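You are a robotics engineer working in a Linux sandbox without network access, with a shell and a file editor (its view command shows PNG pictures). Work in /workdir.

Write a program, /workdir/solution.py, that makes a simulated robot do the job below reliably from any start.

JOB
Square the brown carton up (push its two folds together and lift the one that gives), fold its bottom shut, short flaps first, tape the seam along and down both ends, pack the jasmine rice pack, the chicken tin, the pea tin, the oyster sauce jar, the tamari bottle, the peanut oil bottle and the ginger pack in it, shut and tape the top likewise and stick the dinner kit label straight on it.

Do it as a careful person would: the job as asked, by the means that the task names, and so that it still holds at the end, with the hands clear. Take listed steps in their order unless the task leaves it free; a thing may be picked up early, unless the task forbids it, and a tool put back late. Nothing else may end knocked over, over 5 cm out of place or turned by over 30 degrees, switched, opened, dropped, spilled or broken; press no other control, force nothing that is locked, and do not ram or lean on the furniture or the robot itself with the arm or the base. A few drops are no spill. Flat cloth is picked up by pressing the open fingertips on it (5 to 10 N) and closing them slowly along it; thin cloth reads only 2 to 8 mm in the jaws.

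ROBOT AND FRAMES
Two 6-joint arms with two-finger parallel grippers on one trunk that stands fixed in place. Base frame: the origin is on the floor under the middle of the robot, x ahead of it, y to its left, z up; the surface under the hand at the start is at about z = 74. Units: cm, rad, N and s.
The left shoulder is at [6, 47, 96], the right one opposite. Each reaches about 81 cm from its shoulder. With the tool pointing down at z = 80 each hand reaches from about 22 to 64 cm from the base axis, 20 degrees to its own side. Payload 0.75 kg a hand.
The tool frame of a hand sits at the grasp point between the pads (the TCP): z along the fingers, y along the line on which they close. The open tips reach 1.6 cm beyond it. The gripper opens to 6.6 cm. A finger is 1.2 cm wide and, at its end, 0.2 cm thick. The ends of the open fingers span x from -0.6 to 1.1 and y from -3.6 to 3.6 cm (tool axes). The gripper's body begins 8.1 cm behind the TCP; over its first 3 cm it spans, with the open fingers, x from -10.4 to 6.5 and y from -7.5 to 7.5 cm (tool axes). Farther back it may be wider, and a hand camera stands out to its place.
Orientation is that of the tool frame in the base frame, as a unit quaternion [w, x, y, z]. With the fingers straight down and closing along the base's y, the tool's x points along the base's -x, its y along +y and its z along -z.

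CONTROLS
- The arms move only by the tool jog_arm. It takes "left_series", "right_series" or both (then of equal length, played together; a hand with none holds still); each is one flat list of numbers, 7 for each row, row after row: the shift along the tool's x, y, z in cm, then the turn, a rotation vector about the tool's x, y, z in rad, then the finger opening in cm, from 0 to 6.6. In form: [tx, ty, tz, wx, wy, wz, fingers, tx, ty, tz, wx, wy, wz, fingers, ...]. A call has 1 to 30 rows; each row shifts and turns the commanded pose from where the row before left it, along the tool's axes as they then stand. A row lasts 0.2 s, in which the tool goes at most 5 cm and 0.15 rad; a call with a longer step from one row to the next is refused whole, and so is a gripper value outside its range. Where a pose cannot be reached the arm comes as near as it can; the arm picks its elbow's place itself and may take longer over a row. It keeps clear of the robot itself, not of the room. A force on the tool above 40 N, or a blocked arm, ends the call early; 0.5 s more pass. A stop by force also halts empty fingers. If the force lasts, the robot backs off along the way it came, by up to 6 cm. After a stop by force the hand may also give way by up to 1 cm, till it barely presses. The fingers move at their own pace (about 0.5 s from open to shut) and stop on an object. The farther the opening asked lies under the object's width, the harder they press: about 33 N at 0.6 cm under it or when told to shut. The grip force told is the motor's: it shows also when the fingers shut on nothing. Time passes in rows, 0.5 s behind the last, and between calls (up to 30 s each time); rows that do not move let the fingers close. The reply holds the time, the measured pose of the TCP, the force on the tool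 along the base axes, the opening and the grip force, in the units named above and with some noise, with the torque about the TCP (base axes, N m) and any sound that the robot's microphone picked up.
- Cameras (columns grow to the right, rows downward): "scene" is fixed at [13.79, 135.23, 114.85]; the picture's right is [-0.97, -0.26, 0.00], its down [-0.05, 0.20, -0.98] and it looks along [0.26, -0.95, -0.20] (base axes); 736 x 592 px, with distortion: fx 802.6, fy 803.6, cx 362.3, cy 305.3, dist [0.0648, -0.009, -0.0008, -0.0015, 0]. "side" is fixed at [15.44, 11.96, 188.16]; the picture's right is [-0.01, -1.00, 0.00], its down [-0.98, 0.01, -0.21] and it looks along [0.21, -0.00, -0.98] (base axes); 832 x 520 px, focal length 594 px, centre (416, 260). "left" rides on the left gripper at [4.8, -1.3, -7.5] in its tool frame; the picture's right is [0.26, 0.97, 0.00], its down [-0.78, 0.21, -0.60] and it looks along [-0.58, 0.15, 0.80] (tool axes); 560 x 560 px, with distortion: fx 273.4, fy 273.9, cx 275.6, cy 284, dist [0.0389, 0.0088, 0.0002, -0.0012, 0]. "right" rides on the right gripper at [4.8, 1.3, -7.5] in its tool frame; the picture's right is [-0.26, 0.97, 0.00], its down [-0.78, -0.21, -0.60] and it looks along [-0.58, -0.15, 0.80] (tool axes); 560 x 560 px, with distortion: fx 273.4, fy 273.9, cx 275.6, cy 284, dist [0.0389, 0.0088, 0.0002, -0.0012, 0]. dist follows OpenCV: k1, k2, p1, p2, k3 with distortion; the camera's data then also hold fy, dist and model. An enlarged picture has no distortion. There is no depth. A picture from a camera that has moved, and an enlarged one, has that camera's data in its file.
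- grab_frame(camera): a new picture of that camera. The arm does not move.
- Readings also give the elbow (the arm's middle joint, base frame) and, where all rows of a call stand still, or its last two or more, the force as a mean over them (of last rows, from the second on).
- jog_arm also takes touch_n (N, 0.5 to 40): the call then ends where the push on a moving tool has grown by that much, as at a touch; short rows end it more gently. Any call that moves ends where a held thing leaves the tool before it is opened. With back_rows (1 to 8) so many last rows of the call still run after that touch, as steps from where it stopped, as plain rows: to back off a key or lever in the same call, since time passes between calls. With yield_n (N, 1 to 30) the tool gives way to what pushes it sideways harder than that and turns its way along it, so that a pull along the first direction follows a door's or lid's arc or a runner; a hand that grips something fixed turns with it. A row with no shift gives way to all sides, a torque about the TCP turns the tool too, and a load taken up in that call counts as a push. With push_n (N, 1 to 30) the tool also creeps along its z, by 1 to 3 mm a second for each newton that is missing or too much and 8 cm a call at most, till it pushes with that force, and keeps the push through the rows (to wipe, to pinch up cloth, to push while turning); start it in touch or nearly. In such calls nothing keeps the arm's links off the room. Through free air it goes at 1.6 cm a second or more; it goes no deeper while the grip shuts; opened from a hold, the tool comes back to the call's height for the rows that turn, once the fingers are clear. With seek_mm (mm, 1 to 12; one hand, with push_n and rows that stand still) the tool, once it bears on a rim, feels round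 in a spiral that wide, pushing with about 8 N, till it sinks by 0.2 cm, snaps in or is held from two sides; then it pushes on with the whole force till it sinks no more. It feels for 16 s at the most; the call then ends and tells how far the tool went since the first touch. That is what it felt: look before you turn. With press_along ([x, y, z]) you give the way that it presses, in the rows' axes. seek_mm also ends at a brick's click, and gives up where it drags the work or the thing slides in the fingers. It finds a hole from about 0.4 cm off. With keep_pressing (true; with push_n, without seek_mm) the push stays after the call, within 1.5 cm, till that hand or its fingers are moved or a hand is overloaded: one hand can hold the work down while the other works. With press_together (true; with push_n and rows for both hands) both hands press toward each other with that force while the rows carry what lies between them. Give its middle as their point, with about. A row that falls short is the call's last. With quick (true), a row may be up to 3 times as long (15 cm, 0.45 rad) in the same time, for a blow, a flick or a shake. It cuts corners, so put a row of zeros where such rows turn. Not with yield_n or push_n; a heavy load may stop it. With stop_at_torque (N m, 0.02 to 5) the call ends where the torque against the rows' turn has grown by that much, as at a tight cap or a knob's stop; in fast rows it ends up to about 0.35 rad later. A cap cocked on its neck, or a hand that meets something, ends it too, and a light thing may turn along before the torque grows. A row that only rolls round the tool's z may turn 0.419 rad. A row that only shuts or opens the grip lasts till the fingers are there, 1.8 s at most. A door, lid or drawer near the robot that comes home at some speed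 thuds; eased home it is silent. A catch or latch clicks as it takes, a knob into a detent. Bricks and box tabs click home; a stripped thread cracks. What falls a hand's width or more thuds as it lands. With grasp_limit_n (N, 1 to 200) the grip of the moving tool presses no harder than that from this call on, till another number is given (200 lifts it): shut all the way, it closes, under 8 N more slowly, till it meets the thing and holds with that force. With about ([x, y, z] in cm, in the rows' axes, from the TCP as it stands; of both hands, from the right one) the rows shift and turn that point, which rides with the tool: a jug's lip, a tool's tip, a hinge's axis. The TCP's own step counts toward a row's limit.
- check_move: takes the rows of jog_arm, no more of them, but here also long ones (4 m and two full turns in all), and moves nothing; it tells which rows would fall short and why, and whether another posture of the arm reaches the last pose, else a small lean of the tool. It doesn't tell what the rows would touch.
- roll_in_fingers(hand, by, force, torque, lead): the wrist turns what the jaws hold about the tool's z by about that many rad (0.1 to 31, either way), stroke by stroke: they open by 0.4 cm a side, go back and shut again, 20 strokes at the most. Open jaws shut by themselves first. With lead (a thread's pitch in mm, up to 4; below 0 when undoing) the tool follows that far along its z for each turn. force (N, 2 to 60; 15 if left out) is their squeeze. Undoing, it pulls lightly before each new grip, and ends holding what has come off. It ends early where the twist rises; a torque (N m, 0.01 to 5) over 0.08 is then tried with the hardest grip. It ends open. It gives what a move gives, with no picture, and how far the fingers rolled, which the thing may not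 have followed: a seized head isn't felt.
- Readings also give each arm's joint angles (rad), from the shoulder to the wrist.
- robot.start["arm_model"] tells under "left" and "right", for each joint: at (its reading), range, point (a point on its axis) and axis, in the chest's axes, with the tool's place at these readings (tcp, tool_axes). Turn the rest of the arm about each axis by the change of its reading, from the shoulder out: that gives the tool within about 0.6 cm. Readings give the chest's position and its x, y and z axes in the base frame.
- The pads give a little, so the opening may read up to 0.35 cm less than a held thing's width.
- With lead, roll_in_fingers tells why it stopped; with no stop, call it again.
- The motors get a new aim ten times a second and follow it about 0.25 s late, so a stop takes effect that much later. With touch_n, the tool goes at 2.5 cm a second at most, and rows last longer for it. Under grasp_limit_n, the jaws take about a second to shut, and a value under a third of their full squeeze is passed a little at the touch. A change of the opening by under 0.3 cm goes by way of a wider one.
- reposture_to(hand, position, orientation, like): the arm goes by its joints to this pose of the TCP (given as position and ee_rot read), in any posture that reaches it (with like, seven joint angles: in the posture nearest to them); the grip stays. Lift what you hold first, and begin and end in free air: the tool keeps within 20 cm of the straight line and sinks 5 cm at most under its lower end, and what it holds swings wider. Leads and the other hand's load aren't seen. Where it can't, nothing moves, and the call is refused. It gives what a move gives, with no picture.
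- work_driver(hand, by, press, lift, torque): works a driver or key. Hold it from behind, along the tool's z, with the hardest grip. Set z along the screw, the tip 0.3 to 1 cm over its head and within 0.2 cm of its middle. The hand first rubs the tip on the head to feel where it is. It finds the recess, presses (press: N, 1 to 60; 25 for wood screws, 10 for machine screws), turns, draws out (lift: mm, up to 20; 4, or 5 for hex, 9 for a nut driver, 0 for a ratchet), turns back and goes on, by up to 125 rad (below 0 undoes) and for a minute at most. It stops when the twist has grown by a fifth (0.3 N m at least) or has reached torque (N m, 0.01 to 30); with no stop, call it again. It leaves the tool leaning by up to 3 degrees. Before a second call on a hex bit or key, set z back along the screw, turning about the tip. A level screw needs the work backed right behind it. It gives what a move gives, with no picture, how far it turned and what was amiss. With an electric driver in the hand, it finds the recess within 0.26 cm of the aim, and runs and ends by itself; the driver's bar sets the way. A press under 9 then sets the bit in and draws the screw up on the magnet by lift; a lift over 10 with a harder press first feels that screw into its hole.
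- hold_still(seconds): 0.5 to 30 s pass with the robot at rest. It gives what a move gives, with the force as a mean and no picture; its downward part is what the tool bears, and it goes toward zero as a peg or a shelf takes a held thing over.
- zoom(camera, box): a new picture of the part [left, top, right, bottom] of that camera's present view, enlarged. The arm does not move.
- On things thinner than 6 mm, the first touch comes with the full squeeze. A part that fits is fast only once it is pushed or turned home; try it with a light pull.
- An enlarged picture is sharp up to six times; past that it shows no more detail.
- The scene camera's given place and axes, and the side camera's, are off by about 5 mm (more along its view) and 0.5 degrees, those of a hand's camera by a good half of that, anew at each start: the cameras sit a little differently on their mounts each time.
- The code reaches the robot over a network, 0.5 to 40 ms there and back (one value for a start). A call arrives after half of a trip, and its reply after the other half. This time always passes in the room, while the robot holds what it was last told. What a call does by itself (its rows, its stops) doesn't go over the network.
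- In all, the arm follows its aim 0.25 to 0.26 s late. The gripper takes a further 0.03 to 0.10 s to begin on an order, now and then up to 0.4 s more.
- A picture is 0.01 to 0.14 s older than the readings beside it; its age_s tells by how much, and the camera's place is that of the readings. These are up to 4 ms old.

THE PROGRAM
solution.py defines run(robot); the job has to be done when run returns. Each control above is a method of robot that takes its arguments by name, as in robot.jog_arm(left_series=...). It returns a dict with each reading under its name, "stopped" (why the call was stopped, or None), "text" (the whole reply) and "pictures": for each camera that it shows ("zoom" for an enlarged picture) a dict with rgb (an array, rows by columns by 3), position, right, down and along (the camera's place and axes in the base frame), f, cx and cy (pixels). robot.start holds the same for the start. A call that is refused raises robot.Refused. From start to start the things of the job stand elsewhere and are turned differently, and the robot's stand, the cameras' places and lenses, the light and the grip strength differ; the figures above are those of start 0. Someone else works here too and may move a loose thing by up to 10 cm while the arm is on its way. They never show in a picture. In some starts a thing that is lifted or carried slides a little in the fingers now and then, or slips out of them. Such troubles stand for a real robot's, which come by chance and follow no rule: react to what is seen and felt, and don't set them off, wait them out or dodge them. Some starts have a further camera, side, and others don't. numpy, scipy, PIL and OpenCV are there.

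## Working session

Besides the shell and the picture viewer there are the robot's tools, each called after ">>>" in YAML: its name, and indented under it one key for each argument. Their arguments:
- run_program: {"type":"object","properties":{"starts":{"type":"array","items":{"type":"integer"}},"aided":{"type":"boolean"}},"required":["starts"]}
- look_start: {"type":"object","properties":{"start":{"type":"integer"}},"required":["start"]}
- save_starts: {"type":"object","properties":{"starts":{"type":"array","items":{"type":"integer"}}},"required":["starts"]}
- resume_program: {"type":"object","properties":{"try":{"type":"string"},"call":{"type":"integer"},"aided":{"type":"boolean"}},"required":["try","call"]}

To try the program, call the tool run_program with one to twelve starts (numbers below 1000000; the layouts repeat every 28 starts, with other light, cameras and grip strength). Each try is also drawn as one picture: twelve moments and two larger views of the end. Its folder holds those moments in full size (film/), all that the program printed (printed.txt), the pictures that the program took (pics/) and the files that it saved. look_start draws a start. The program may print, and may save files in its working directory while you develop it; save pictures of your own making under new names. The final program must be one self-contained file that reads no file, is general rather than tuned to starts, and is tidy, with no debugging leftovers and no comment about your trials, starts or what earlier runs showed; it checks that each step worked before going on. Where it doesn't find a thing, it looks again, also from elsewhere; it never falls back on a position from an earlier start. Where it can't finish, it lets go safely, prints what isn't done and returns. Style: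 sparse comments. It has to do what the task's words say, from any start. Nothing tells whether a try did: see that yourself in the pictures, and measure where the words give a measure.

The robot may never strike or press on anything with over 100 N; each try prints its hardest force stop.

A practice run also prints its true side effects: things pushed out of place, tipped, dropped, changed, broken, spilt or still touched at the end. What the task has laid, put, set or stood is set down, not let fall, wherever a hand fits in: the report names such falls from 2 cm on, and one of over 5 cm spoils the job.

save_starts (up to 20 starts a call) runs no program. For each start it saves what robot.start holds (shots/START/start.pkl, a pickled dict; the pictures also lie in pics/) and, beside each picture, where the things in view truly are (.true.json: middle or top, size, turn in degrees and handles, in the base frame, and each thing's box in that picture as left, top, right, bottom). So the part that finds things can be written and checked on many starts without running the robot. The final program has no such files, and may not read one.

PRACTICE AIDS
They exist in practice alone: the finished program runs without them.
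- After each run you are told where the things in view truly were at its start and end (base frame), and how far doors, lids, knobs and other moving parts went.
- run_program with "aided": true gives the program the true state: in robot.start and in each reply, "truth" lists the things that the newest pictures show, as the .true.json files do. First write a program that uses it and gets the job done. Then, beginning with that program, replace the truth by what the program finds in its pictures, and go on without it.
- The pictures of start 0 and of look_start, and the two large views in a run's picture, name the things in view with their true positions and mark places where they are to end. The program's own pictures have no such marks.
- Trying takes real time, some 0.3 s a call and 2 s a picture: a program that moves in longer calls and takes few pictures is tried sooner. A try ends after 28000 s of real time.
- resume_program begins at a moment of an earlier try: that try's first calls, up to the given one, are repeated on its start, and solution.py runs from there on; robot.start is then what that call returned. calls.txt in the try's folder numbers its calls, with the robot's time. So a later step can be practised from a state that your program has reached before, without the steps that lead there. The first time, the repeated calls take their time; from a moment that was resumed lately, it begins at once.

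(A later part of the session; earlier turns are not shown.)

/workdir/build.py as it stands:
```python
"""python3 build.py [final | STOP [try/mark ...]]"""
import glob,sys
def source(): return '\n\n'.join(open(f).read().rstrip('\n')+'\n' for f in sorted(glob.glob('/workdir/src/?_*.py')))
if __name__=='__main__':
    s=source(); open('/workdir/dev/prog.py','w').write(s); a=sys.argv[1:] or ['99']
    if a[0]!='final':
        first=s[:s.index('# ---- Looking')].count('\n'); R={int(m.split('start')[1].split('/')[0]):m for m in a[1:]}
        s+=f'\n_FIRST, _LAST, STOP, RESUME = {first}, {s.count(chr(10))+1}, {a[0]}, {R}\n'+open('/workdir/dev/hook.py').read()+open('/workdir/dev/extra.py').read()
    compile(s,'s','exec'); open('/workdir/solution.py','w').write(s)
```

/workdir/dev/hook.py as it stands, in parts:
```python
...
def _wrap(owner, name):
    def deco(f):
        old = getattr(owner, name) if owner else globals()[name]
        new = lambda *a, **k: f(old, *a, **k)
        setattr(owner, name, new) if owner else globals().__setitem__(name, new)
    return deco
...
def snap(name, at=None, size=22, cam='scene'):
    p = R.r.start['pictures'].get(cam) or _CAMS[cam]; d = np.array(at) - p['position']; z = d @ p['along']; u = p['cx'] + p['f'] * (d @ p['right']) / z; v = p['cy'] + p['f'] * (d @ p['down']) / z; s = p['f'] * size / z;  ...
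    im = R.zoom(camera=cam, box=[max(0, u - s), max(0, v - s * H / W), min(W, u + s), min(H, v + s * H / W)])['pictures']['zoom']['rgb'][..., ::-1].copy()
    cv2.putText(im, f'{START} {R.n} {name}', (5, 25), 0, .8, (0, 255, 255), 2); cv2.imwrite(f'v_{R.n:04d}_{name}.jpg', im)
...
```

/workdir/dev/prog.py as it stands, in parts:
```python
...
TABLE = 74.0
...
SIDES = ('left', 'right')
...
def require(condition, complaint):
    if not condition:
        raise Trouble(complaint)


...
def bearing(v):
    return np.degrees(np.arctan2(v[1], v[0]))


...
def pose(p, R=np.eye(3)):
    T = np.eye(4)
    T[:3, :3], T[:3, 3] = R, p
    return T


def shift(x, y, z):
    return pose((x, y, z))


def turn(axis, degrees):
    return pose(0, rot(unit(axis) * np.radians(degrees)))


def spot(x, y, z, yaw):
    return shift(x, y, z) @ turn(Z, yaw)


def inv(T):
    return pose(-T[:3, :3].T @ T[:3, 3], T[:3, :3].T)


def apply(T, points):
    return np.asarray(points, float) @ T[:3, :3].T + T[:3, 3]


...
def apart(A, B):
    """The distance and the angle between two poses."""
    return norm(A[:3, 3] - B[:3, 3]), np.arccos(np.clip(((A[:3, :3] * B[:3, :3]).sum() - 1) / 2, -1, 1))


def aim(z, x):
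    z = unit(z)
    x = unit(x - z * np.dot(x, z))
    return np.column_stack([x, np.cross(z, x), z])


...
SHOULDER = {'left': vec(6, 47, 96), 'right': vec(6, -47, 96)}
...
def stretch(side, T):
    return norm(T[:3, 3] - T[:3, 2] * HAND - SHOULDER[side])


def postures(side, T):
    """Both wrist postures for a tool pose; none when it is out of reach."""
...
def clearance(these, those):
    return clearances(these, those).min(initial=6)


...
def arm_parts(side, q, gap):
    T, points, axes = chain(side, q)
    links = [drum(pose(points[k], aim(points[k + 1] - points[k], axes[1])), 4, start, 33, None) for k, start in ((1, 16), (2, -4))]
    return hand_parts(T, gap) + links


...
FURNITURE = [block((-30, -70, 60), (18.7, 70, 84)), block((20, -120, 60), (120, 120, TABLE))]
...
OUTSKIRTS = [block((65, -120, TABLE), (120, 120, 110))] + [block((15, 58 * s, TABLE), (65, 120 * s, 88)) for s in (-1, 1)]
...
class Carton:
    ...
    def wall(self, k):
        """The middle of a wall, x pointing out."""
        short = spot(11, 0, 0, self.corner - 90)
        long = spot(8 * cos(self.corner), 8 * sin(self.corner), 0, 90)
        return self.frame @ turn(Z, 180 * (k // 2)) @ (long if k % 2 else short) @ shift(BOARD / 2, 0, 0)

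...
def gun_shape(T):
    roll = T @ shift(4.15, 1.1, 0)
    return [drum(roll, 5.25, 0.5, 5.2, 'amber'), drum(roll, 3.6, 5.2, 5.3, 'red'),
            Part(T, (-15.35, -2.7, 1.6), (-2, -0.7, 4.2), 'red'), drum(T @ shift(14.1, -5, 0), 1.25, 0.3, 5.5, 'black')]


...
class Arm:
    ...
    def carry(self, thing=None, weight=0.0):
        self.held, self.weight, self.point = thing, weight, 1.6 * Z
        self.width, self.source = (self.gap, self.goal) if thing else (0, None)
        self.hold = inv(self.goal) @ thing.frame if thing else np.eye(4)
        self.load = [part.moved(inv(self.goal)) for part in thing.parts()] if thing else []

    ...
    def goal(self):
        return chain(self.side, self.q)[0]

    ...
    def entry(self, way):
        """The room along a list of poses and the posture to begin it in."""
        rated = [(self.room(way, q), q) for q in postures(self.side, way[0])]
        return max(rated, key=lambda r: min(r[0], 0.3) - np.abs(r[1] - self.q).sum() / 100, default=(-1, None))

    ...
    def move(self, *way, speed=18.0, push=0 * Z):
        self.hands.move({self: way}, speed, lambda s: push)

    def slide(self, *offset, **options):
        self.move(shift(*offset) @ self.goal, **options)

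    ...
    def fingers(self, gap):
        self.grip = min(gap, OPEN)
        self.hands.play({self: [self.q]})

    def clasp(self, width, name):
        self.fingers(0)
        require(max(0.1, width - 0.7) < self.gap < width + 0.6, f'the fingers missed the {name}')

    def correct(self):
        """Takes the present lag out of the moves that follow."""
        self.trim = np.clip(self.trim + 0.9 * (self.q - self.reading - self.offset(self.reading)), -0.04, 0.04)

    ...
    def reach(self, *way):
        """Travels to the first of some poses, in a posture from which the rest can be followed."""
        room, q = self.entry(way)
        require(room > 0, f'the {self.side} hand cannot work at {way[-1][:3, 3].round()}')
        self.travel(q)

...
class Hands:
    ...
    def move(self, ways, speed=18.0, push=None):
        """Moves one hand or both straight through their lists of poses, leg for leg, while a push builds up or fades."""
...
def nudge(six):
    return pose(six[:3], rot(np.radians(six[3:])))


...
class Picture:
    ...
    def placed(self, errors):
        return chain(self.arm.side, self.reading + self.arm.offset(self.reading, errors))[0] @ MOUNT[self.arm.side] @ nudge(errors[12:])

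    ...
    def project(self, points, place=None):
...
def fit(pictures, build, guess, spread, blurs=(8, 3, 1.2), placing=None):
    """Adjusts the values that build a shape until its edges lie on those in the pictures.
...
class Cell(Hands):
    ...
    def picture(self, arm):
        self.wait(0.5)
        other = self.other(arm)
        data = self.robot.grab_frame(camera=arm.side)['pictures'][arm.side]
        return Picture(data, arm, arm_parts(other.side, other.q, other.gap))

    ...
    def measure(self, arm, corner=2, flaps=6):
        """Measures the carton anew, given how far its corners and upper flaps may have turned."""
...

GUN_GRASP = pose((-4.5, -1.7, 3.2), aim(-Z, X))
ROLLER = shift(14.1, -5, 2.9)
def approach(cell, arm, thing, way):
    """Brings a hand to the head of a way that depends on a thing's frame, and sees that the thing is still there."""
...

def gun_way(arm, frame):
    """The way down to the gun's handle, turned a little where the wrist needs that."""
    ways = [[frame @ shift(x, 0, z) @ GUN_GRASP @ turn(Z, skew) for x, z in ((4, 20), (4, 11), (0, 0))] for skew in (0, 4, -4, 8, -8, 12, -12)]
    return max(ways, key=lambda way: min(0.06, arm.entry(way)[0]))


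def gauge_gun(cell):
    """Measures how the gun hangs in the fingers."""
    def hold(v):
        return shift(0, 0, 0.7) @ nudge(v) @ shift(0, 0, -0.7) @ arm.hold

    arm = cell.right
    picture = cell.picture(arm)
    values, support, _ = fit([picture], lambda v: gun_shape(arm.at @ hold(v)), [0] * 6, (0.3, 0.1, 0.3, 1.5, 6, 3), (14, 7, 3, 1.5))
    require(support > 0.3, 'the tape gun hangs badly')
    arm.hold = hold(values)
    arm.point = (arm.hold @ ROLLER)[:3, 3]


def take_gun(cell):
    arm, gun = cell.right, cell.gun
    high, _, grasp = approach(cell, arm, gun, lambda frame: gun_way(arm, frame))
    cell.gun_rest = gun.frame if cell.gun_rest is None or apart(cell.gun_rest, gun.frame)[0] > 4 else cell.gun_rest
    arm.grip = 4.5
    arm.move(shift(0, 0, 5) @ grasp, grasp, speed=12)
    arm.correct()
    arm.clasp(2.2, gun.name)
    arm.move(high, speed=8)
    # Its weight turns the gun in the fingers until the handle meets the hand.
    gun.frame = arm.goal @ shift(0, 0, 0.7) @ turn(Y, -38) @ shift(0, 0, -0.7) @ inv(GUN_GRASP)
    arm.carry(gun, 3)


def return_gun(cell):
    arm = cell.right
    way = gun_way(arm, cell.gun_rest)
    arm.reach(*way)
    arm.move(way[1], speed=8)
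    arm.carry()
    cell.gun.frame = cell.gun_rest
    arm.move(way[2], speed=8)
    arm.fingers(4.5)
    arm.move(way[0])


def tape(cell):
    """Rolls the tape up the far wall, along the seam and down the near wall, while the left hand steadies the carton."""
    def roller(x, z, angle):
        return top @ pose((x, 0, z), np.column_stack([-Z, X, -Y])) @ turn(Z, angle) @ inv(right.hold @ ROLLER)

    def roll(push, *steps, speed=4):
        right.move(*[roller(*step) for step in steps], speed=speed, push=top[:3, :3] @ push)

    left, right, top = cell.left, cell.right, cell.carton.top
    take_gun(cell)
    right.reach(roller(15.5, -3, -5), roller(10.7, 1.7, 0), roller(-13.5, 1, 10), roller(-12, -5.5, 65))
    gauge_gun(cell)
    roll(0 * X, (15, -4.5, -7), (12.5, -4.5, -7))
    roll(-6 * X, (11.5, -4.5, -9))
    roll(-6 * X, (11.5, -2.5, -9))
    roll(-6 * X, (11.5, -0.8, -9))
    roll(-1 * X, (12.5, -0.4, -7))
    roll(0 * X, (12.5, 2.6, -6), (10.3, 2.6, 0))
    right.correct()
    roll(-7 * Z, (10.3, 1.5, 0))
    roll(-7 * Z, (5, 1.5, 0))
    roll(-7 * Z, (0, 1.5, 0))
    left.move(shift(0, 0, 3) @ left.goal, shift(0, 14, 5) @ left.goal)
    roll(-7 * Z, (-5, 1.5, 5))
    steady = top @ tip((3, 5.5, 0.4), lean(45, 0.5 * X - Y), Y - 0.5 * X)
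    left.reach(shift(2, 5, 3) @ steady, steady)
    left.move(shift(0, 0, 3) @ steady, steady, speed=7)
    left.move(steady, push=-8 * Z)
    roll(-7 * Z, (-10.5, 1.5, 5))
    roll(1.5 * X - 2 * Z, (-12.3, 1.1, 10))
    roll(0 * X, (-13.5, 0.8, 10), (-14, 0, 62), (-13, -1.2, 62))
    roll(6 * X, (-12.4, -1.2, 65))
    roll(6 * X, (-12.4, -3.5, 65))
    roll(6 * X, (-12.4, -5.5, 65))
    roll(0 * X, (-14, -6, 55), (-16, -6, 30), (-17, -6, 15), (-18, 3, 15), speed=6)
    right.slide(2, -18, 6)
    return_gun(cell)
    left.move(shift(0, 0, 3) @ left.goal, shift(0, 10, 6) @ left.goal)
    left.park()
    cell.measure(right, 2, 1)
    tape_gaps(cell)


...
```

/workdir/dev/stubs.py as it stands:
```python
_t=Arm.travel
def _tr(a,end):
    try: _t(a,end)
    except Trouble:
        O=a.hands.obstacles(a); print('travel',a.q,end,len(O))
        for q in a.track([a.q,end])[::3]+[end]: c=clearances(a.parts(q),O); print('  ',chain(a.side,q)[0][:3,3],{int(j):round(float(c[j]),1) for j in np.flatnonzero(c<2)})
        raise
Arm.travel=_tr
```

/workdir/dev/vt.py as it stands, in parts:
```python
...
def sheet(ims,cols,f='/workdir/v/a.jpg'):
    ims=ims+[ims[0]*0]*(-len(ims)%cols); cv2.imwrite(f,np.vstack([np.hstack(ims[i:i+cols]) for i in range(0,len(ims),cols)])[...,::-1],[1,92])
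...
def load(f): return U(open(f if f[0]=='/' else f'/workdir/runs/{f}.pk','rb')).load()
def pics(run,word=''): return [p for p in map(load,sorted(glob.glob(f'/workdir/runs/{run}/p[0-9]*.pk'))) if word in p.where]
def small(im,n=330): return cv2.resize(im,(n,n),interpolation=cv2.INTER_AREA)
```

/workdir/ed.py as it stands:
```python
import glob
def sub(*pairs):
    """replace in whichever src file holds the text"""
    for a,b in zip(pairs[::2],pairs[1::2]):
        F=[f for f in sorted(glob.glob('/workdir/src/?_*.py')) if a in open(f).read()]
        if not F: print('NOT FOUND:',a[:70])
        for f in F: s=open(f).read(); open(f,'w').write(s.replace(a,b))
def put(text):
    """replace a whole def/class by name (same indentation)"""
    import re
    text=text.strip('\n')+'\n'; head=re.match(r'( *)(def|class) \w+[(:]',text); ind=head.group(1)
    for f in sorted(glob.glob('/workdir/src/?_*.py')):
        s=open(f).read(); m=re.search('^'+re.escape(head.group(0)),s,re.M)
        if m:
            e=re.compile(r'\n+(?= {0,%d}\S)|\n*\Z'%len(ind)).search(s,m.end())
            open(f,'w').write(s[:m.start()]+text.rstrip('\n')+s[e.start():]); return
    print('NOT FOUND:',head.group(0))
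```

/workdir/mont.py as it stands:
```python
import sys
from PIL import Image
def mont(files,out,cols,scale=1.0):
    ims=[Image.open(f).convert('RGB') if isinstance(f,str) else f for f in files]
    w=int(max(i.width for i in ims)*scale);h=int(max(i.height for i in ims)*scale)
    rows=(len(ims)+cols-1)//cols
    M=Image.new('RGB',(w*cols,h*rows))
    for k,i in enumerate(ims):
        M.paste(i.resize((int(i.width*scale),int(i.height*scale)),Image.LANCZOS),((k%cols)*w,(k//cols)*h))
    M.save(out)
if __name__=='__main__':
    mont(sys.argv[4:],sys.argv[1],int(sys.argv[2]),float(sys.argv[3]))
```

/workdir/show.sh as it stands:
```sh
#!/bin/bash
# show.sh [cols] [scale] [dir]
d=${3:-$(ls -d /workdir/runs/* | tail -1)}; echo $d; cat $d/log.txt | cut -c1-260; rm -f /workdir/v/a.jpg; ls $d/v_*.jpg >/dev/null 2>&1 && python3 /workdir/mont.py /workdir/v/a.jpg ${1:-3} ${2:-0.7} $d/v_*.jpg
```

```bash
cd /workdir/dev
python3 - <<'E'
from vt import *
for s in range(28):
    try: L=pickle.load(open(f'/workdir/data/lay{s}.pkl','rb'))
    except Exception as e: continue
    g=L['tape gun']; f=L['label feeder']
    print(s,'front',L['front'],'edge',L['edge'],'gun',g[:2,3].round(),round(bearing(g[:3,0])),'feeder',f[:2,3].round(),round(bearing(f[:3,0])))
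E
ls ../shots | wc -l; sed -n 1,60p dry2.py
```

```text
0 front 26.0 edge 53.5 gun [ 44. -34.] 16 feeder [ 69. -31.] -20
1 front 26.0 edge 39.5 gun [ 47. -46.] 2 feeder [ 75. -43.] -24
2 front 30.5 edge 39.5 gun [ 51. -48.] 10 feeder [ 71. -45.] 0
3 front 26.0 edge 49.5 gun [ 47. -38.] 27 feeder [ 70. -29.] -22
4 front 25.5 edge 59.5 gun [ 46. -28.] 11 feeder [ 66. -25.] 1
5 front 26.0 edge 48.5 gun [ 47. -36.] 6 feeder [ 76. -35.] -18
7 front 20.5 edge 34.0 gun [ 43. -51.] -10 feeder [ 68. -42.] -23
9 front 26.0 edge 39.5 gun [ 48. -49.] -1 feeder [ 72. -41.] -35
14 front 31.5 edge 59.5 gun [ 51. -23.] -2 feeder [ 75. -28.] 31
15 front 26.0 edge 53.0 gun [ 46. -34.] 8 feeder [ 68. -21.] 2
16 front 20.5 edge 34.0 gun [ 40. -52.] 15 feeder [ 71. -47.] 2
20 front 20.5 edge 53.5 gun [ 40. -34.] 10 feeder [ 61. -31.] 0
21 front 21.0 edge 54.5 gun [ 43. -38.] -14 feeder [ 72. -31.] 40
25 front 25.5 edge 39.0 gun [ 46. -49.] 10 feeder [ 67. -46.] 0
26 front 26.0 edge 54.5 gun [ 46. -33.] 11 feeder [ 67. -30.] 1
28
"""kinematic dry run of the whole job with perception stubbed: python3 dev/dry2.py [-v] starts"""
from vt import *
import prog,layouts,traceback
from mock import Mock
V='-v' in sys.argv; N=next((int(a[2:]) for a in sys.argv if a[:2]=='-n'),99); tiles=[]

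def plot(c,k,F0):
    z=3.4; im=np.full((230,400,3),255,np.uint8); px=lambda p:np.int32(np.stack([210-z*np.array(p)[...,1],230-z*(np.array(p)[...,0]-14)],-1))
    def poly(p): return cv2.convexHull(px(apply(p.frame,p.half*([(cos(a),sin(a),s) for a in range(0,360,30) for s in(-1,1)] if p.curved else list(itertools.product((-1,1),repeat=3))))))
    for p in F0[1]:
        if clearance([p],[block((0,-99,70),(99,99,83))])<0: cv2.fillConvexPoly(im,poly(p),(235,225,210))
    cv2.polylines(im,[px([[c.front,-60],[c.front,c.edge],[90,c.edge]])],False,(0,0,0))
    for p in F0[2]: cv2.polylines(im,[poly(p)],True,(160,90,0))
    for i,(t,F) in enumerate(zip(c.things,F0[0])):
        for p in t.parts(): cv2.polylines(im,[poly(p)],True,(0,130,0))
        cv2.line(im,px(F[:2,3]),px(t.frame[:2,3]),(255,0,0)); cv2.putText(im,str(i),px(F[:2,3])+(-4,4),0,.4,(0,0,255))
    cv2.putText(im,str(k),(370,20),0,.6,(0,0,0)); im[-1]=im[:,-1]=0; tiles.append(im); sheet(tiles,min(4,len(tiles)))

def fake_survey(c):
    T=layouts.load(c.robot.k); t=T['brown carton']; c.carton=Carton.lying(*t['centre'][:2],t['yaw']+90)
    for a in c.arms: a.park()
    for a in c.arms*('-s' in sys.argv): c.overview(a); c.tour(a,apply(c.carton.bed,(0,-8,0)))
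    for th in c.groceries: th.frame=tpose(T,th.name) if th.name in T else spot(60,30,74,0)
    c.feeder.frame=tpose(T,'dinner kit label'); x,y=c.feeder.frame[:2,3]; c.gun.frame=spot(x-22,y-3,74,0); c.unseen=[]
    c.edge=max(y+84,max(th.frame[1,3] for th in c.groceries)+4); c.front=min(31.5,max(21.5,x-43))
    f=f'/workdir/data/lay{c.robot.k}.pkl'
    if os.path.exists(f):
        d=pickle.load(open(f,'rb')); c.edge,c.front=d['edge'],d['front']
        for th in c.things: th.frame=d[th.name]
prog.survey=fake_survey
class P:
    def __init__(s,a): s.place=a.at@MOUNT[a.side]; s.rgb=0; V and 'tape_gaps' in str(traceback.extract_stack()) and print('eye',apply(inv(a.hands.carton.top),s.place[:3,3]))
    hsv=project=lambda s,x:x
    pick=lambda s,i,x:x
def pic(c,a,*k): c.wait(.5); c.robot.pics+=1; return P(a)
Cell.picture=pic
Cell.sight=lambda c,t,a:(pic(c,a),0)[1]
prog.fit=lambda P,b,g,*a:(vec(*g),1,100)
Arm.clasp=lambda a,w,n:a.fingers(w)
_r=Arm.reach
def reach(a,*way):
    r=a.entry(way)[0]
    if r<(.05 if V else 0):
        print('room %.2f'%r,traceback.extract_stack()[-2][1:3],a.side)
        for T in way*bool(r<=0): print('   %.1f'%stretch(a.side,T),postures(a.side,T)[:1])
    _r(a,*way)
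Arm.reach=reach
exec(open('/workdir/dev/stubs.py').read())
for k in map(int,[a for a in sys.argv[1:] if a[0]!='-']):
    m=Mock(k); m.k=k; c=Cell(m); o=f'{k}:'; t0=time.time(); W={}
    def watch():
        L,R=(arm_parts(s,m.q[s],m.g[s]) for s in SIDES); loose=[p for t in c.things if all(t is not a.held and (t.frame is None or norm(t.frame[:2,3]-m.T[a.side][:2,3])>(5 if t in c.groceries else 12)) for a in c.arms) for p in t.parts()]
        for n,g in(('hh',clearance(L,R)),('plat',clearance(L+R,FURNITURE[:1])),('thing',clearance(L+R,loose))): W[n]=min(W.get(n,(9,0)),(g,[x.lineno for x in traceback.extract_stack()[1:3]]))
    if V: m.watch=watch
    for n,f in list(steps(c))[:N]:
        t=m.t; W.clear()
        if n=='make room': choose_sites(c); F0=[t.frame for t in c.things],workroom(c),c.carton.parts()
        try: f(c)
        except Trouble as e: o+=f' FAIL {n}: {e} '+str([(x.name,x.lineno) for x in traceback.extract_tb(e.__traceback__)[1:-1]]); break
        o+=f' {m.t-t:.0f}'+''.join(f'[{n} {a} {b:.1f} {l}]' for a,(b,l) in W.items() if b<(0 if a=='thing' else .7))
```

```bash
cd /workdir/dev; python3 - <<'E'
from vt import *
ims=[]
for s in (20,16,7,21):
    d=pickle.load(open(f'/workdir/shots/{s}/start.pkl','rb'))['pictures']['scene']; im=d['rgb'].copy()
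    def pr(p):
        v=np.array(p)-d['position']; z=v@d['along']; return np.int32([d['cx']+d['f']*(v@d['right'])/z,d['cy']+d['f']*(v@d['down'])/z])
    P=pics(f'064_start{s}','overview'); c=load(f'064_start{s}/m1')[-1]
    for p in P: p.place=p.placed((c.left if p.arm.side=='left' else c.right).errors)
    ims.append(cv2.resize(im,(400,400)))
    for p in (P[3],P[7]):
        im=p.rgb.copy()
        for x,z,col in((65,74,(255,0,0)),(70,84,(0,255,0)),(75,94,(0,0,255))):
            cv2.polylines(im,[np.int32(p.project(np.array([(x,y,z) for y in range(-25,26,5)])))],False,col)
        ims.append(small(im,400))
sheet(ims[:6],3)
E
```

```text
(no output)
```

View /workdir/v/a.jpg

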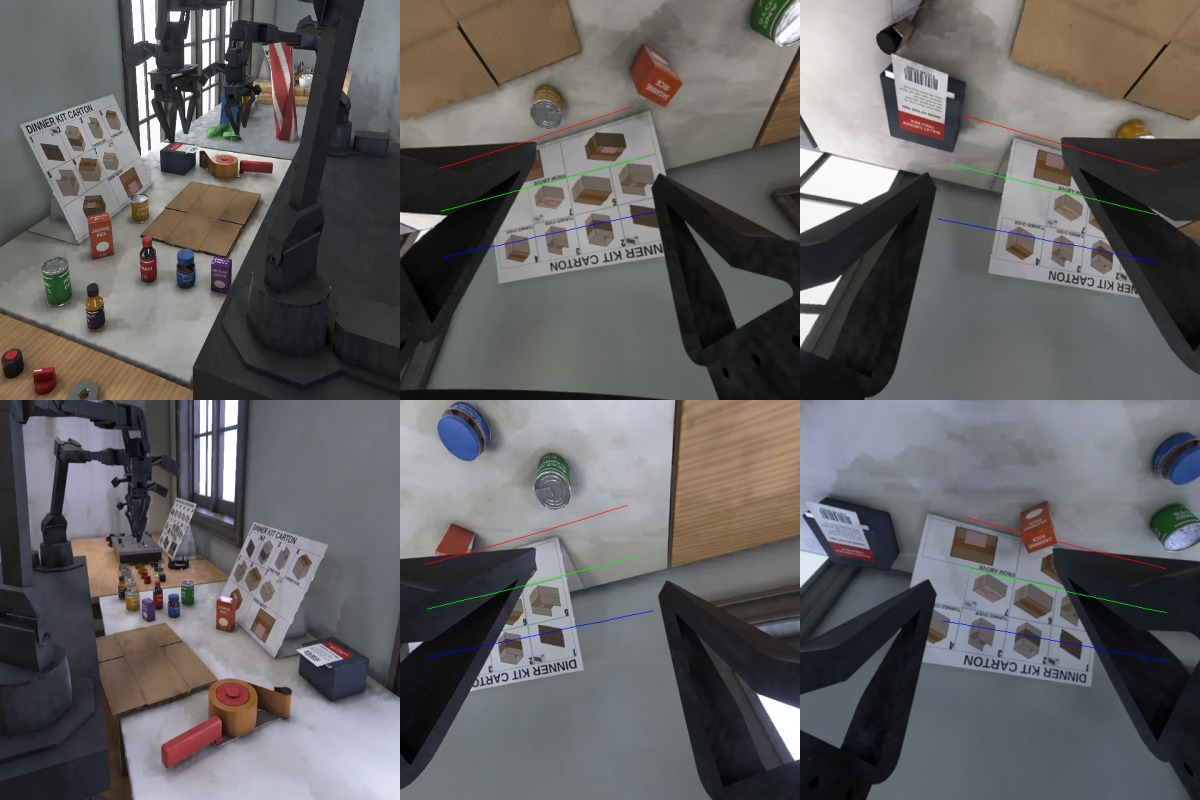

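```bash
cd /workdir/dev; cat > k2.py <<'E'
from vt import *
class R: start={s+'_joint angles':[0,0,0,1.5,0,1.5,0] for s in SIDES}|{s+'_finger_gap':6 for s in SIDES}
H=Hands(R); arm=H.right
G=pose((-4.5,-1.7,2.8),aim(-Z,X))
def roller(top,p,x,z,a): return top@pose((x,0,z),np.column_stack([-Z,X,-Y]))@turn(Z,a)@inv(shift(0,0,.7)@turn(Y,-p)@shift(0,0,-.7)@inv(G)@ROLLER)
def reared(frame,t):
    edge=frame@shift(14.1,-6.25,0.3)
    yaw=min(0,bearing(edge[:3,3]-SHOULDER['right'])-bearing(frame[:3,0])-25)
    return edge@turn(Z,yaw*t*t)@turn(X,90*t)@shift(0,1.25,0)@turn(Z,-70*t*t)@shift(-14.1,5,-0.3)
for s in range(28):
    try: L=pickle.load(open(f'/workdir/data/lay{s}.pkl','rb'))
    except Exception as e: continue
    g=L['tape gun']; o=[]
    for top in (spot(40.5,-6.5,93.2,-25),spot(40,-1,85.4,-25)):
        way=[shift(0,0,12)@reared(g,.12)@G]+[reared(g,t)@G for t in np.linspace(.12,1,9)]; way+=[shift(0,0,top[2,3]-68)@way[-1]]
        way+=[roller(top,0,*a) for a in ((11,5,0),(14,2,-30),(14,-5,-30),(12,2,-25),(10,2,0),(-13,1,10),(-13,-1,60),(-12,-5,60))]
        r,q=arm.entry(way); o.append('%.2f'%r)
        qs=[q]
        for T in way[1:]: qs.append(min(postures('right',T),key=lambda p:np.abs(p-qs[-1]).sum()))
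        o.append('%.1f'%min(clearance(arm_parts('right',q,2.2),FURNITURE[:1]) for q in qs))
    print(s,o,np.min(qs,0)[3:],np.max(qs,0)[3:],'%.1f'%max(stretch('right',T) for T in way), 'out %.1f'%min(clearance(arm_parts('right',q,2.2),OUTSKIRTS[1:]) for q in qs[2:]))
print(np.array(qs))
for p in (-8,-4,4,8,12,16): print(p,[round(arm.entry([roller(spot(x,y,z,yaw),p,*a) for a in ((11,5,0),(14,2,-30),(14,-5,-30),(12,2,-25),(10,2,0),(-13,1,10),(-13,-1,60),(-12,-5,60))])[0],2) for x,y,z in((40.5,-6.5,93.2),(40.5,-1.5,93.2),(40,-1,85.4)) for yaw in (-18,-25,-32)])
E
python3 k2.py
```

```text
0 ['0.12', '6.0', '0.12', '0.6'] [-2.93 -1.56 -1.39] [ 0.53 -0.67  1.54] 52.5 out 1.2
1 ['0.12', '6.0', '0.12', '0.6'] [-2.93 -1.56 -1.39] [ 0.53 -0.67  1.54] 52.5 out -2.1
2 ['0.10', '6.0', '0.10', '0.6'] [-2.95 -1.53 -1.39] [ 0.53 -0.67  1.54] 53.4 out -3.1
3 ['0.10', '6.0', '0.10', '0.6'] [-2.95 -1.55 -1.39] [ 0.53 -0.67  1.54] 52.5 out 1.2
4 ['0.12', '6.0', '0.12', '0.6'] [-2.93 -1.55 -1.39] [ 0.53 -0.67  1.54] 52.5 out 1.8
5 ['0.13', '6.0', '0.13', '0.6'] [-2.92 -1.55 -1.39] [ 0.53 -0.67  1.54] 52.5 out 1.2
7 ['0.13', '6.0', '0.13', '0.6'] [-2.92 -1.58 -1.39] [ 0.53 -0.64  1.54] 52.5 out -4.6
9 ['0.12', '6.0', '0.12', '0.6'] [-2.93 -1.55 -1.39] [ 0.53 -0.67  1.54] 52.5 out -3.7
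14 ['0.10', '6.0', '0.10', '0.6'] [-2.95 -1.52 -1.39] [ 0.53 -0.67  1.54] 54.5 out 3.2
15 ['0.13', '6.0', '0.13', '0.6'] [-2.92 -1.55 -1.39] [ 0.53 -0.67  1.54] 52.5 out 1.2
16 ['0.08', '6.0', '0.08', '0.6'] [-2.97 -1.6  -1.39] [ 0.53 -0.67  1.54] 52.5 out -5.3
20 ['0.13', '6.0', '0.13', '0.6'] [-2.92 -1.6  -1.39] [ 0.53 -0.59  1.54] 52.5 out 1.3
21 ['0.13', '6.0', '0.13', '0.6'] [-2.92 -1.61 -1.39] [ 0.53 -0.53  1.54] 52.5 out -2.0
25 ['0.10', '6.0', '0.10', '0.6'] [-2.95 -1.56 -1.39] [ 0.53 -0.67  1.54] 52.5 out -3.4
26 ['0.13', '6.0', '0.13', '0.6'] [-2.92 -1.55 -1.39] [ 0.53 -0.67  1.54] 52.5 out 1.2
[[ 0.2   0.2   1.89 -2.92 -1.06 -0.07]
 [ 0.2   0.45  1.99 -2.85 -0.71 -0.18]
 [ 0.12  0.46  1.98 -2.62 -0.79 -0.36]
 [ 0.07  0.47  1.97 -2.43 -0.89 -0.44]
 [ 0.02  0.48  1.94 -2.26 -1.   -0.43]
 [-0.02  0.5   1.9  -2.12 -1.12 -0.34]
 [-0.06  0.53  1.84 -1.98 -1.24 -0.19]
 [-0.1   0.57  1.76 -1.84 -1.35  0.  ]
 [-0.16  0.65  1.66 -1.7  -1.45  0.24]
 [-0.23  0.76  1.52 -1.55 -1.55  0.51]
 [-0.23  0.47  1.38 -1.56 -1.54  0.94]
 [ 0.52  0.4   1.6  -1.04 -0.73  0.91]
 [ 0.33  0.74  1.24 -1.2  -0.88  1.54]
 [ 0.33  0.87  1.26 -1.1  -0.94  1.38]
 [ 0.38  0.65  1.38 -1.13 -0.86  1.38]
 [ 0.54  0.42  1.67 -0.94 -0.77  0.78]
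 [ 1.18  0.23  2.01  0.07 -0.67 -0.23]
 [ 1.55  0.51  1.91  0.53 -0.93 -1.39]
 [ 1.53  0.61  1.92  0.47 -1.02 -1.31]]
-8 [np.float64(0.39), np.float64(0.51), np.float64(0.62), np.float64(0.33), np.float64(0.47), np.float64(0.58), np.float64(0.2), np.float64(0.33), np.float64(0.43)]
-4 [np.float64(0.39), np.float64(0.52), np.float64(0.64), np.float64(0.33), np.float64(0.47), np.float64(0.6), np.float64(0.21), np.float64(0.34), np.float64(0.45)]
4 [np.float64(0.37), np.float64(0.52), np.float64(0.65), np.float64(0.22), np.float64(0.47), np.float64(0.61), np.float64(0.21), np.float64(0.36), np.float64(0.48)]
8 [np.float64(0.27), np.float64(0.51), np.float64(0.65), np.float64(0.06), np.float64(0.46), np.float64(0.61), np.float64(0.19), np.float64(0.36), np.float64(0.49)]
12 [-1, -1, -1, -1, -1, -1, np.float64(0.17), np.float64(0.36), np.float64(0.49)]
16 [-1, np.float64(0.44), -1, -1, -1, -1, np.float64(0.07), np.float64(0.35), np.float64(0.49)]
```

```bash
cd /workdir; python3 - <<'E'
from ed import *
sub('GUN_GRASP = pose((-4.5, -1.7, 3.2), aim(-Z, X))','GUN_GRASP = pose((-4.5, -1.7, 2.8), aim(-Z, X))')
put('''
def gun_way(frame):
    """The way down to the gun's handle, and on until the gun stands on its roller, where its weight cannot twist it."""
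    edge = frame @ shift(14.1, -6.25, 0.3)
    yaw = min(0, bearing(edge[:3, 3] - SHOULDER['right']) - bearing(frame[:3, 0]) - 25)
    down = [frame @ shift(x, -z / 6, z) @ GUN_GRASP @ turn(X, 11) for x, z in ((4, 20), (0, 5), (0, 0))]
    return down + [edge @ turn(Z, yaw * t * t) @ turn(X, 90 * t) @ shift(0, 1.25, 0) @ turn(Z, -70 * t * t)
                   @ shift(-14.1, 5, -0.3) @ GUN_GRASP for t in np.linspace(0.15, 1, 9)]
'''.replace('gun_way(frame)','gun_way(arm, frame)'))
sub('def gun_way(arm, frame)','def gun_way(frame)')
put('''
def take_gun(cell):
    arm, gun = cell.right, cell.gun
    way = approach(cell, arm, gun, gun_way)
    cell.gun_rest = gun.frame if cell.gun_rest is None or apart(cell.gun_rest, gun.frame)[0] > 4 else cell.gun_rest
    arm.grip = 4.5
    arm.move(*way[1:3], speed=12)
    arm.correct()
    arm.clasp(2.2, gun.name)
    gun.frame = arm.goal @ inv(GUN_GRASP)
    arm.carry(gun, 1.5)
    arm.move(*way[3:], speed=8)
    arm.weight = 3
    arm.slide(0, 0, 8)
''')
put('''
def return_gun(cell):
    arm = cell.right
    way = gun_way(cell.gun_rest)[::-1]
    arm.move(shift(0, 0, max(12, arm.goal[2, 3] - way[0][2, 3])) @ way[0], shift(0, 0, 3) @ way[0])
    arm.move(way[0], speed=6)
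    arm.weight = 1.5
    arm.move(*way[1:-3], speed=8)
    arm.carry()
    cell.gun.frame = cell.gun_rest
    arm.grip = 4.5
    arm.move(way[-3], speed=1)
    arm.move(*way[-2:])
''')
put('''
def gauge_gun(cell):
    """Measures how the gun sits in the fingers."""
    def hold(v):
        return shift(0, 0, 0.7) @ nudge(v) @ shift(0, 0, -0.7) @ inv(GUN_GRASP)

    arm = cell.right
    pictures = [cell.picture(arm) for arm in cell.arms]
    values, support, _ = fit(pictures[1:], lambda v: gun_shape(arm.at @ hold(v)), [0] * 6, (0.3, 0.1, 0.3, 1.5, 6, 3), (14, 7, 3, 1.5))
    require(support > 0.3, 'the tape gun hangs badly')
    arm.hold = hold(values)
    arm.point = (arm.hold @ ROLLER)[:3, 3]
''')
sub('''    left, right, top = cell.left, cell.right, cell.carton.top
    take_gun(cell)
    right.reach(roller(15.5, -3, -5), roller(10.7, 1.7, 0), roller(-13.5, 1, 10), roller(-12, -5.5, 65))
    gauge_gun(cell)
    roll(0 * X, (15, -4.5, -7), (12.5, -4.5, -7))
    roll(-6 * X, (11.5, -4.5, -9))
    roll(-6 * X, (11.5, -2.5, -9))
    roll(-6 * X, (11.5, -0.8, -9))
    roll(-1 * X, (12.5, -0.4, -7))
    roll(0 * X, (12.5, 2.6, -6), (10.3, 2.6, 0))
''','''    left, right = cell.arms
    cell.measure(right, 3, 1)
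    top = cell.carton.top
    take_gun(cell)
    right.slide(0, 0, top[2, 3] - TABLE - 2)
    roll(0 * X, (12, 4, -10), speed=15)
    gauge_gun(cell)
    roll(0 * X, (14.2, 3, -30), (14.2, -4.5, -30), speed=8)
    roll(0 * X, (12.6, -4.5, -30))
    roll(-5 * X, (12, -4.5, -32))
    roll(-5 * X, (12, -2.5, -32))
    roll(-5 * X, (12, -0.8, -32))
    roll(-1 * X, (12.5, -0.4, -30))
    roll(0 * X, (12.5, 2.6, -25), (10.3, 2.6, 0))
''',
'(-14, 0, 62), (-13, -1.2, 62)','(-14, 0, 60), (-13, -1.2, 60)',
'''    roll(6 * X, (-12.4, -1.2, 65))
    roll(6 * X, (-12.4, -3.5, 65))
    roll(6 * X, (-12.4, -5.5, 65))
''','''    roll(6 * X, (-12.4, -1.5, 62))
    roll(6 * X, (-12.4, -3.5, 62))
    roll(6 * X, (-12.4, -6, 62))
''')
E
cat > dev/extra.py <<'E'
@_wrap(Arm, 'move')
def _(old, a, *w, **k):
    r = old(a, *w, **k)
    if a.held is a.hands.gun and a.push @ X < -4 and not hasattr(a, 'sn'): a.sn = 1; snap('wall', apply(a.hands.carton.top, (15, 0, 5)), 25)
    return r
E
python3 build.py 8 064_start4/m7
```

```text
(no output)
```

>>> resume_program:
  try: "064_start4"
  call: 203
  aided: true

```text
start 4: the program ran to its end; ended at 461 s after 59 calls; force stops 0; side effects: none; picture: runs/067_start4/film.png
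truly, at the start (base frame, cm): brown carton middle [44.7, 13.0, 74.2], turned -90.0 degrees; jasmine rice pack middle [61.6, 50.4, 78.4], turned -43.0 degrees; brown carton inside top [39.7, 13.0, 82.3], turned -90.0 degrees; chicken tin middle [53.0, 29.6, 77.0], turned -158.0 degrees; pea tin middle [35.5, 29.0, 77.7], turned -3.0 degrees; oyster sauce jar middle [32.7, 40.2, 77.3], turned 85.0 degrees; tamari bottle middle [63.8, 40.1, 78.5], turned 74.0 degrees; peanut oil bottle middle [62.8, 27.7, 78.0], turned 22.0 degrees; ginger pack middle [29.8, 46.9, 77.0], turned 35.0 degrees; dinner kit label middle [66.7, -26.0, 81.5], turned -90.0 degrees; brown carton back bottom flap middle [35.1, -3.0, 75.1], turned to 0.0 degrees (shut 90.0, open 0.0); brown carton right bottom flap middle [35.5, -6.0, 74.5], turned to -0.0 degrees (shut 90.0, open 0.0); brown carton front bottom flap middle [35.1, 13.0, 74.2], turned to 0.0 degrees (shut 90.0, open 0.0); brown carton left bottom flap middle [35.5, 16.0, 74.8], turned to 0.0 degrees (shut 90.0, open 0.0); brown carton back wall middle [44.7, -3.0, 75.1], turned to 178.0 degrees (shut 90.0, open 0.0); brown carton right wall middle [44.7, -6.0, 74.5], turned to 2.0 degrees (shut 90.0, open 0.0)
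truly, at the end (base frame, cm): brown carton middle [43.9, 18.2, 87.6], turned 126.0 degrees; jasmine rice pack middle [61.6, 50.4, 78.4], turned -43.0 degrees; chicken tin middle [33.9, 53.8, 77.0], turned -129.0 degrees; pea tin middle [42.7, 53.8, 77.7], turned 36.0 degrees; oyster sauce jar middle [32.7, 40.2, 77.3], turned 85.0 degrees; tamari bottle middle [63.8, 40.1, 78.5], turned 74.0 degrees; peanut oil bottle middle [50.3, 54.0, 78.0], turned 54.0 degrees; ginger pack middle [29.8, 46.9, 77.0], turned 35.0 degrees; dinner kit label middle [66.7, -26.0, 81.5], turned -90.0 degrees; brown carton left bottom flap middle [41.4, 8.0, 92.9], turned to 89.2 degrees (shut 90.0, open 0.0); brown carton back bottom flap middle [32.9, 11.1, 95.6], turned to 53.4 degrees (shut 90.0, open 0.0); brown carton left wall middle [43.6, 4.6, 87.6], turned to 87.6 degrees (shut 90.0, open 0.0); brown carton right bottom flap middle [32.8, 19.4, 92.7], turned to 92.3 degrees (shut 90.0, open 0.0); brown carton front bottom flap middle [41.3, 16.3, 95.6], turned to 53.3 degrees (shut 90.0, open 0.0); brown carton back wall middle [30.3, 9.2, 87.6], turned to 92.4 degrees (shut 90.0, open 0.0); brown carton right wall middle [30.6, 22.8, 87.6], turned to 87.6 degrees (shut 90.0, open 0.0)
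truly, parts that move: brown carton back bottom flap turns from 90 (shut) to 0 (open) degrees: 0 at the start, 0 to 90.3 on the way, 53.4 at the end; brown carton right bottom flap turns from 90 (shut) to 0 (open) degrees: -0 at the start, -0 to 92.6 on the way, 92.3 at the end; brown carton front bottom flap turns from 90 (shut) to 0 (open) degrees: 0 at the start, 0 to 90.4 on the way, 53.3 at the end; brown carton left bottom flap turns from 90 (shut) to 0 (open) degrees: 0 at the start, 0 to 90.6 on the way, 89.2 at the end; brown carton back wall turns from 90 (shut) to 0 (open) degrees: 178 at the start, 88 to 178 on the way, 92.4 at the end; brown carton right wall turns from 90 (shut) to 0 (open) degrees: 2 at the start, 2 to 92 on the way, 87.6 at the end; brown carton left wall turns from 90 (shut) to 0 (open) degrees: 88 at the start, 87.6 to 88 on the way, 87.6 at the end; brown carton left top flap turns from 90 (shut) to 0 (open) degrees: -0.4 at the start, -0.4 to -0.4 on the way, -0.4 at the end
the carton does not look as it should
```

```bash
cd /workdir; d=$(ls -d runs/* | tail -1); cut -c1-200 $d/moves.txt | sed 's/roll:[0-9]*//; s/ S=9.*C(/ C(/; s/^\([0-9]*\) [0-9.]* /\1 /'; ./show.sh >/dev/null
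```

```text
204 tape:1540 measure:1015 look:919 | r (34.4,-19.2,108.1) e(0.0,-0.3,-0.1) F[0, -1, -5] g6.57 C(44.1,0.6,87.7) y161 t90
 measure 206 sup 0.76/122 at(41.5,-6.6) y-18 S92 [90, 90, 90, 90] err(-0.3,0.6,-0.1)1 | S=92 bb=90 fb=90 lb=90 rb=93
208 tape:1542 take_gun:1504 approach:1473 | r (46.2,-33.3,96.7) e(0.2,-0.2,-0.1) F[-10, -1, -3] g6.57 C(44.1,0.6,87.7) y161 t90
 sight 210 q0.77 moved 0.2 tape(-0.4,0.5)0
211 tape:1542 take_gun:1504 approach:1475 | r (46.2,-33.4,96.7) e(0.1,-0.3,-0.1) F[-10, -2, -4] g6.57 C(44.1,0.6,87.7) y161 t90
212 tape:1542 take_gun:1507 | r (41.5,-30.9,76.5) e(-0.1,-0.3,-0.3) F[1, 0, 3] g4.47 C(44.1,0.6,87.7) y161 t90
213 tape:1542 take_gun:1509 | r (41.4,-30.8,76.5) e(-0.2,-0.2,-0.3) F[-5, -3, 1] g2.2 C(44.1,0.6,87.7) y161 t90
214 tape:1542 take_gun:1512 | r (56.5,-33.2,95.7) e(-0.6,0.5,1.5) F[-21, 1, 12] g2.4 R(25.2,-19.7,-16.2) C(44.1,0.6,87.7) y161 t90
215 tape:1542 take_gun:1514 | r (57.1,-34.0,102.2) e(0.0,-0.3,0.0) F[-1, 0, -9] g2.3 R(26.7,-20.3,-9.6) C(44.1,0.6,87.7) y161 t90
216 tape:1543 | r (56.9,-33.9,119.3) e(-0.2,-0.3,-0.0) F[-1, 0, -9] g2.3 R(26.5,-20.7,7.5) C(44.1,0.6,87.7) y161 t90
217 tape:1544  | r (58.7,-12.4,115.6) e(-0.3,-0.0,0.7) F[-13, -6, -6] g2.18 R(11.9,-0.0,4.6) C(44.1,0.6,87.7) y161 t90
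 gun 221 (0.4,0.1,0.0,0.6,-2.1,1.9) sup 0.43/42 ('(0.4,0.6,0.4)', '(0.4,0.4,1.6)')
222 tape:1546  | r (66.5,-15.1,104.3) e(-0.3,-0.2,0.8) F[4, 0, -1] g2.18 R(14.2,-0.1,-3.9) C(44.1,0.7,87.7) y161 t90
223 tape:1547  | r (65.1,-14.4,103.0) e(-0.2,0.0,-0.5) F[19, 3, -7] g2.18 R(12.4,-0.1,-5.0) C(44.1,0.7,87.7) y161 t90
224 tape:1548  | r (64.5,-14.3,102.9) e(-0.7,0.1,-0.2) F[21, 3, -6] g2.23 R(11.4,-0.3,-4.7) P5-0.0 C(44.1,0.6,87.7) y161 t90
226 tape:1549  | r (64.5,-14.3,104.5) e(-0.7,0.1,-0.6) F[3, -2, -9] g2.23 R(11.2,-0.4,-2.9) P5-0.8 C(44.1,0.6,87.7) y161 t90
227 tape:1550  | r (64.6,-14.2,106.3) e(-0.7,0.2,-0.5) F[3, -1, -9] g2.23 R(11.2,-0.4,-1.1) P5-1.4 C(44.0,0.6,87.7) y161 t90
228 tape:1551  | r (64.9,-14.0,107.1) e(-0.3,0.4,-0.5) F[1, -1, -10] g2.19 R(11.8,0.1,-0.6) P1-1.1 C(44.0,0.6,87.7) y161 t90
229 tape:1552  | r (54.5,-10.8,114.5) e(0.0,0.0,-0.4) F[13, 4, -4] g2.18 R(10.1,0.1,2.2) C(44.0,0.6,87.7) y161 t90
230 tape:1554  | r (54.6,-11.1,112.5) e(0.1,-0.3,-1.3) F[4, 0, -1] g2.18 R(11.4,-1.1,0.1) P7-6.9 C(44.0,0.6,87.7) y161 t90
  -- 231 {'heard': 'rip'}
231 tape:1555  | r (50.7,-10.0,110.6) e(1.3,-0.8,-3.2) F[17, 3, -5] g2.44 R(7.9,-1.8,-1.8) P7-10.5 C(44.0,0.6,87.7) y161 t90
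232 tape:1556  | r (46.6,-9.0,111.0) e(1.8,-1.3,-2.7) F[20, 2, -4] g2.76 R(4.4,-2.0,-1.4) P7-10.5 C(43.6,0.1,87.9) y160 t90
  -- 233 {'heard': 'rip'}
233 tape:1557 | l (34.4,10.1,99.7) e(-0.0,-0.3,-0.2) F[6, -8, 0] g6.61 S=88 bb=53 fb=48 lb=89 rb=92 C(36.1,13.0,87.6) y148 t90
234 tape:1558  | r (39.0,-5.5,111.1) e(0.6,0.1,-2.9) F[10, 6, -4] g2.14 R(-4.2,-1.2,-1.4) P7-9.2 S=88 bb=53 fb=48 lb=89 rb=92 C(36.1,13.1,87.6) y148 t90
  -- 235 {'heard': 'snap'}
235 tape:1560 | l (47.5,3.7,98.5) e(-0.4,0.1,0.6) F[-9, 7, -1] g6.61 S=88 bb=53 fb=52 lb=89 rb=92 C(43.4,14.8,87.6) y130 t90
236 tape:1561 | l (45.8,-1.6,95.6) e(-0.1,-0.1,0.7) F[2, -2, 6] g6.6  S=88 bb=62 fb=56 lb=89 C(43.4,14.8,87.6) y130 t90
237 tape:1562 | l (45.4,-1.1,92.9) e(-0.5,0.3,-2.0) F[4, -3, 10] g6.55 P8-3.7  S=88 bb=86 fb=72 lb=89 C(43.1,15.0,87.6) y129 t90
238 tape:1563  | r (33.7,-3.8,110.9) e(0.5,0.0,-3.0) F[9, 5, -5] g2.14 R(-9.7,-1.3,-1.5) P7-7.9  S=88 bb=82 fb=76 lb=89 C(44.0,15.5,87.6) y120 t90
239 tape:1564  | r (30.1,-2.7,112.7) e(0.2,0.0,-1.0) F[7, 9, -5] g2.14 R(-11.8,-0.4,0.2) P2-2.1  S=88 bb=82 fb=77 lb=89 C(44.0,15.5,87.6) y120 t90
240 tape:1565  | r (15.0,2.0,104.9) e(-0.1,-0.1,0.4) F[0, 2, 0] g2.14 R(-13.1,0.1,-0.8)  S=88 bb=82 fb=78 lb=89 C(44.0,15.5,87.6) y120 t90
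241 tape:1566  | r (16.1,1.7,104.2) e(0.8,-0.4,0.6) F[0, 1, 0] g2.14 R(-11.1,-0.2,-0.4) P6-5.4  S=88 bb=83 fb=78 lb=89 C(44.0,15.5,87.6) y120 t90
242 tape:1567  | r (15.8,1.9,103.1) e(0.5,-0.2,1.4) F[-4, 2, 6] g2.14 R(-11.0,0.2,-0.9) P6-8.9  S=88 bb=83 fb=78 lb=89 C(44.2,15.6,87.6) y120 t90
243 tape:1568  | r (16.5,1.6,99.6) e(1.2,-0.5,0.4) F[0, 3, 0] g2.14 R(-10.7,-0.4,-5.1) P6-7.0  S=88 bb=83 fb=78 lb=89 C(44.2,15.6,87.6) y120 t90
244 tape:1569  | r (22.7,-0.2,115.7) e(-0.2,0.2,0.2) F[0, 2, -10] g2.14 R(-18.2,0.5,3.2)  S=88 bb=83 fb=79 lb=89 C(44.1,15.6,87.6) y120 t90
245 tape:1570 | r (24.9,-18.5,121.7) e(0.1,-0.1,0.2) F[5, 5, 0] g2.14 R(-10.4,-16.4,9.2)  S=88 bb=84 fb=79 lb=90 C(44.1,15.6,87.6) y120 t90
246 tape:1571 return_gun:1520 | r (57.1,-33.8,97.8) e(-0.0,-0.2,0.6) F[3, -1, -1] g2.14 R(26.0,-19.8,-14.6)  S=88 bb=84 fb=79 lb=90 C(44.1,15.5,87.6) y120 t90
247 tape:1571 return_gun:1521 | r (57.0,-33.9,95.4) e(-0.1,-0.3,1.2) F[-5, 1, 4] g2.14 R(26.1,-19.6,-16.9)  S=88 bb=84 fb=80 lb=90 C(44.1,15.5,87.6) y120 t90
248 tape:1571 return_gun:1523 | r (41.6,-31.0,77.7) e(-0.2,-0.3,-0.2) F[3, 1, -7] g2.14 R(26.4,-18.1,-17.2)  S=88 bb=84 fb=80 lb=90 C(44.1,15.5,87.6) y120 t90
249 tape:1571 return_gun:1527 | r (41.4,-31.0,76.6) e(-0.2,-0.4,-0.2) F[-2, -1, 2] g4.48  S=88 bb=84 fb=80 lb=90 C(44.1,15.5,87.6) y120 t90
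250 tape:1571 return_gun:1528 | r (46.1,-33.6,96.8) e(-0.1,-0.5,-0.0) F[0, 0, -4] g4.48  S=88 bb=84 fb=80 lb=90 C(44.1,15.5,87.6) y120 t90
251 tape:1572 | l (45.8,8.6,100.5) e(-0.1,0.0,-0.4) F[10, -6, -1] g6.58 S=88 bb=53 fb=53 lb=89 rb=92 C(43.9,18.2,87.6) y126 t90
252 tape:1573 | l (33.6,41.9,107.6) e(-0.2,-0.1,-0.0) F[6, -2, 3] g6.58 S=88 bb=53 fb=53 rb=92 C(43.9,18.2,87.6) y126 t90
253 tape:1574 measure:1015 look:919 | r (25.8,-12.2,105.9) e(-0.1,-0.1,-0.1) F[3, 9, 1] g6.56 S=88 bb=53 fb=53 lb=89 rb=92 C(43.9,18.2,87.6) y126 t90
256 tape:1574 measure:1015 look:919 | r (44.4,-22.3,106.5) e(0.1,-0.2,-0.1) F[-10, -4, -5] g6.56 S=88 bb=53 fb=53 rb=92 C(43.9,18.2,87.6) y126 t90
259 tape:1574 measure:1015 look:919 | r (36.1,-6.8,108.6) e(0.2,-0.0,0.1) F[-8, -7, -5] g6.56 S=88 bb=53 fb=53 lb=89 rb=92 C(43.9,18.2,87.6) y126 t90
 measure 261 sup 0.15/344 at(41.5,-6.6) y-18 S92 [90, 90, 90, 90] err(-0.1,-17.0,0.0)36 | S=88 bb=53 fb=53 lb=89 rb=92
FAIL 7 tape the bottom Trouble('the carton does not look as it should') [('attempt', 1678), ('tape', 1574), ('measure', 1024)]
```

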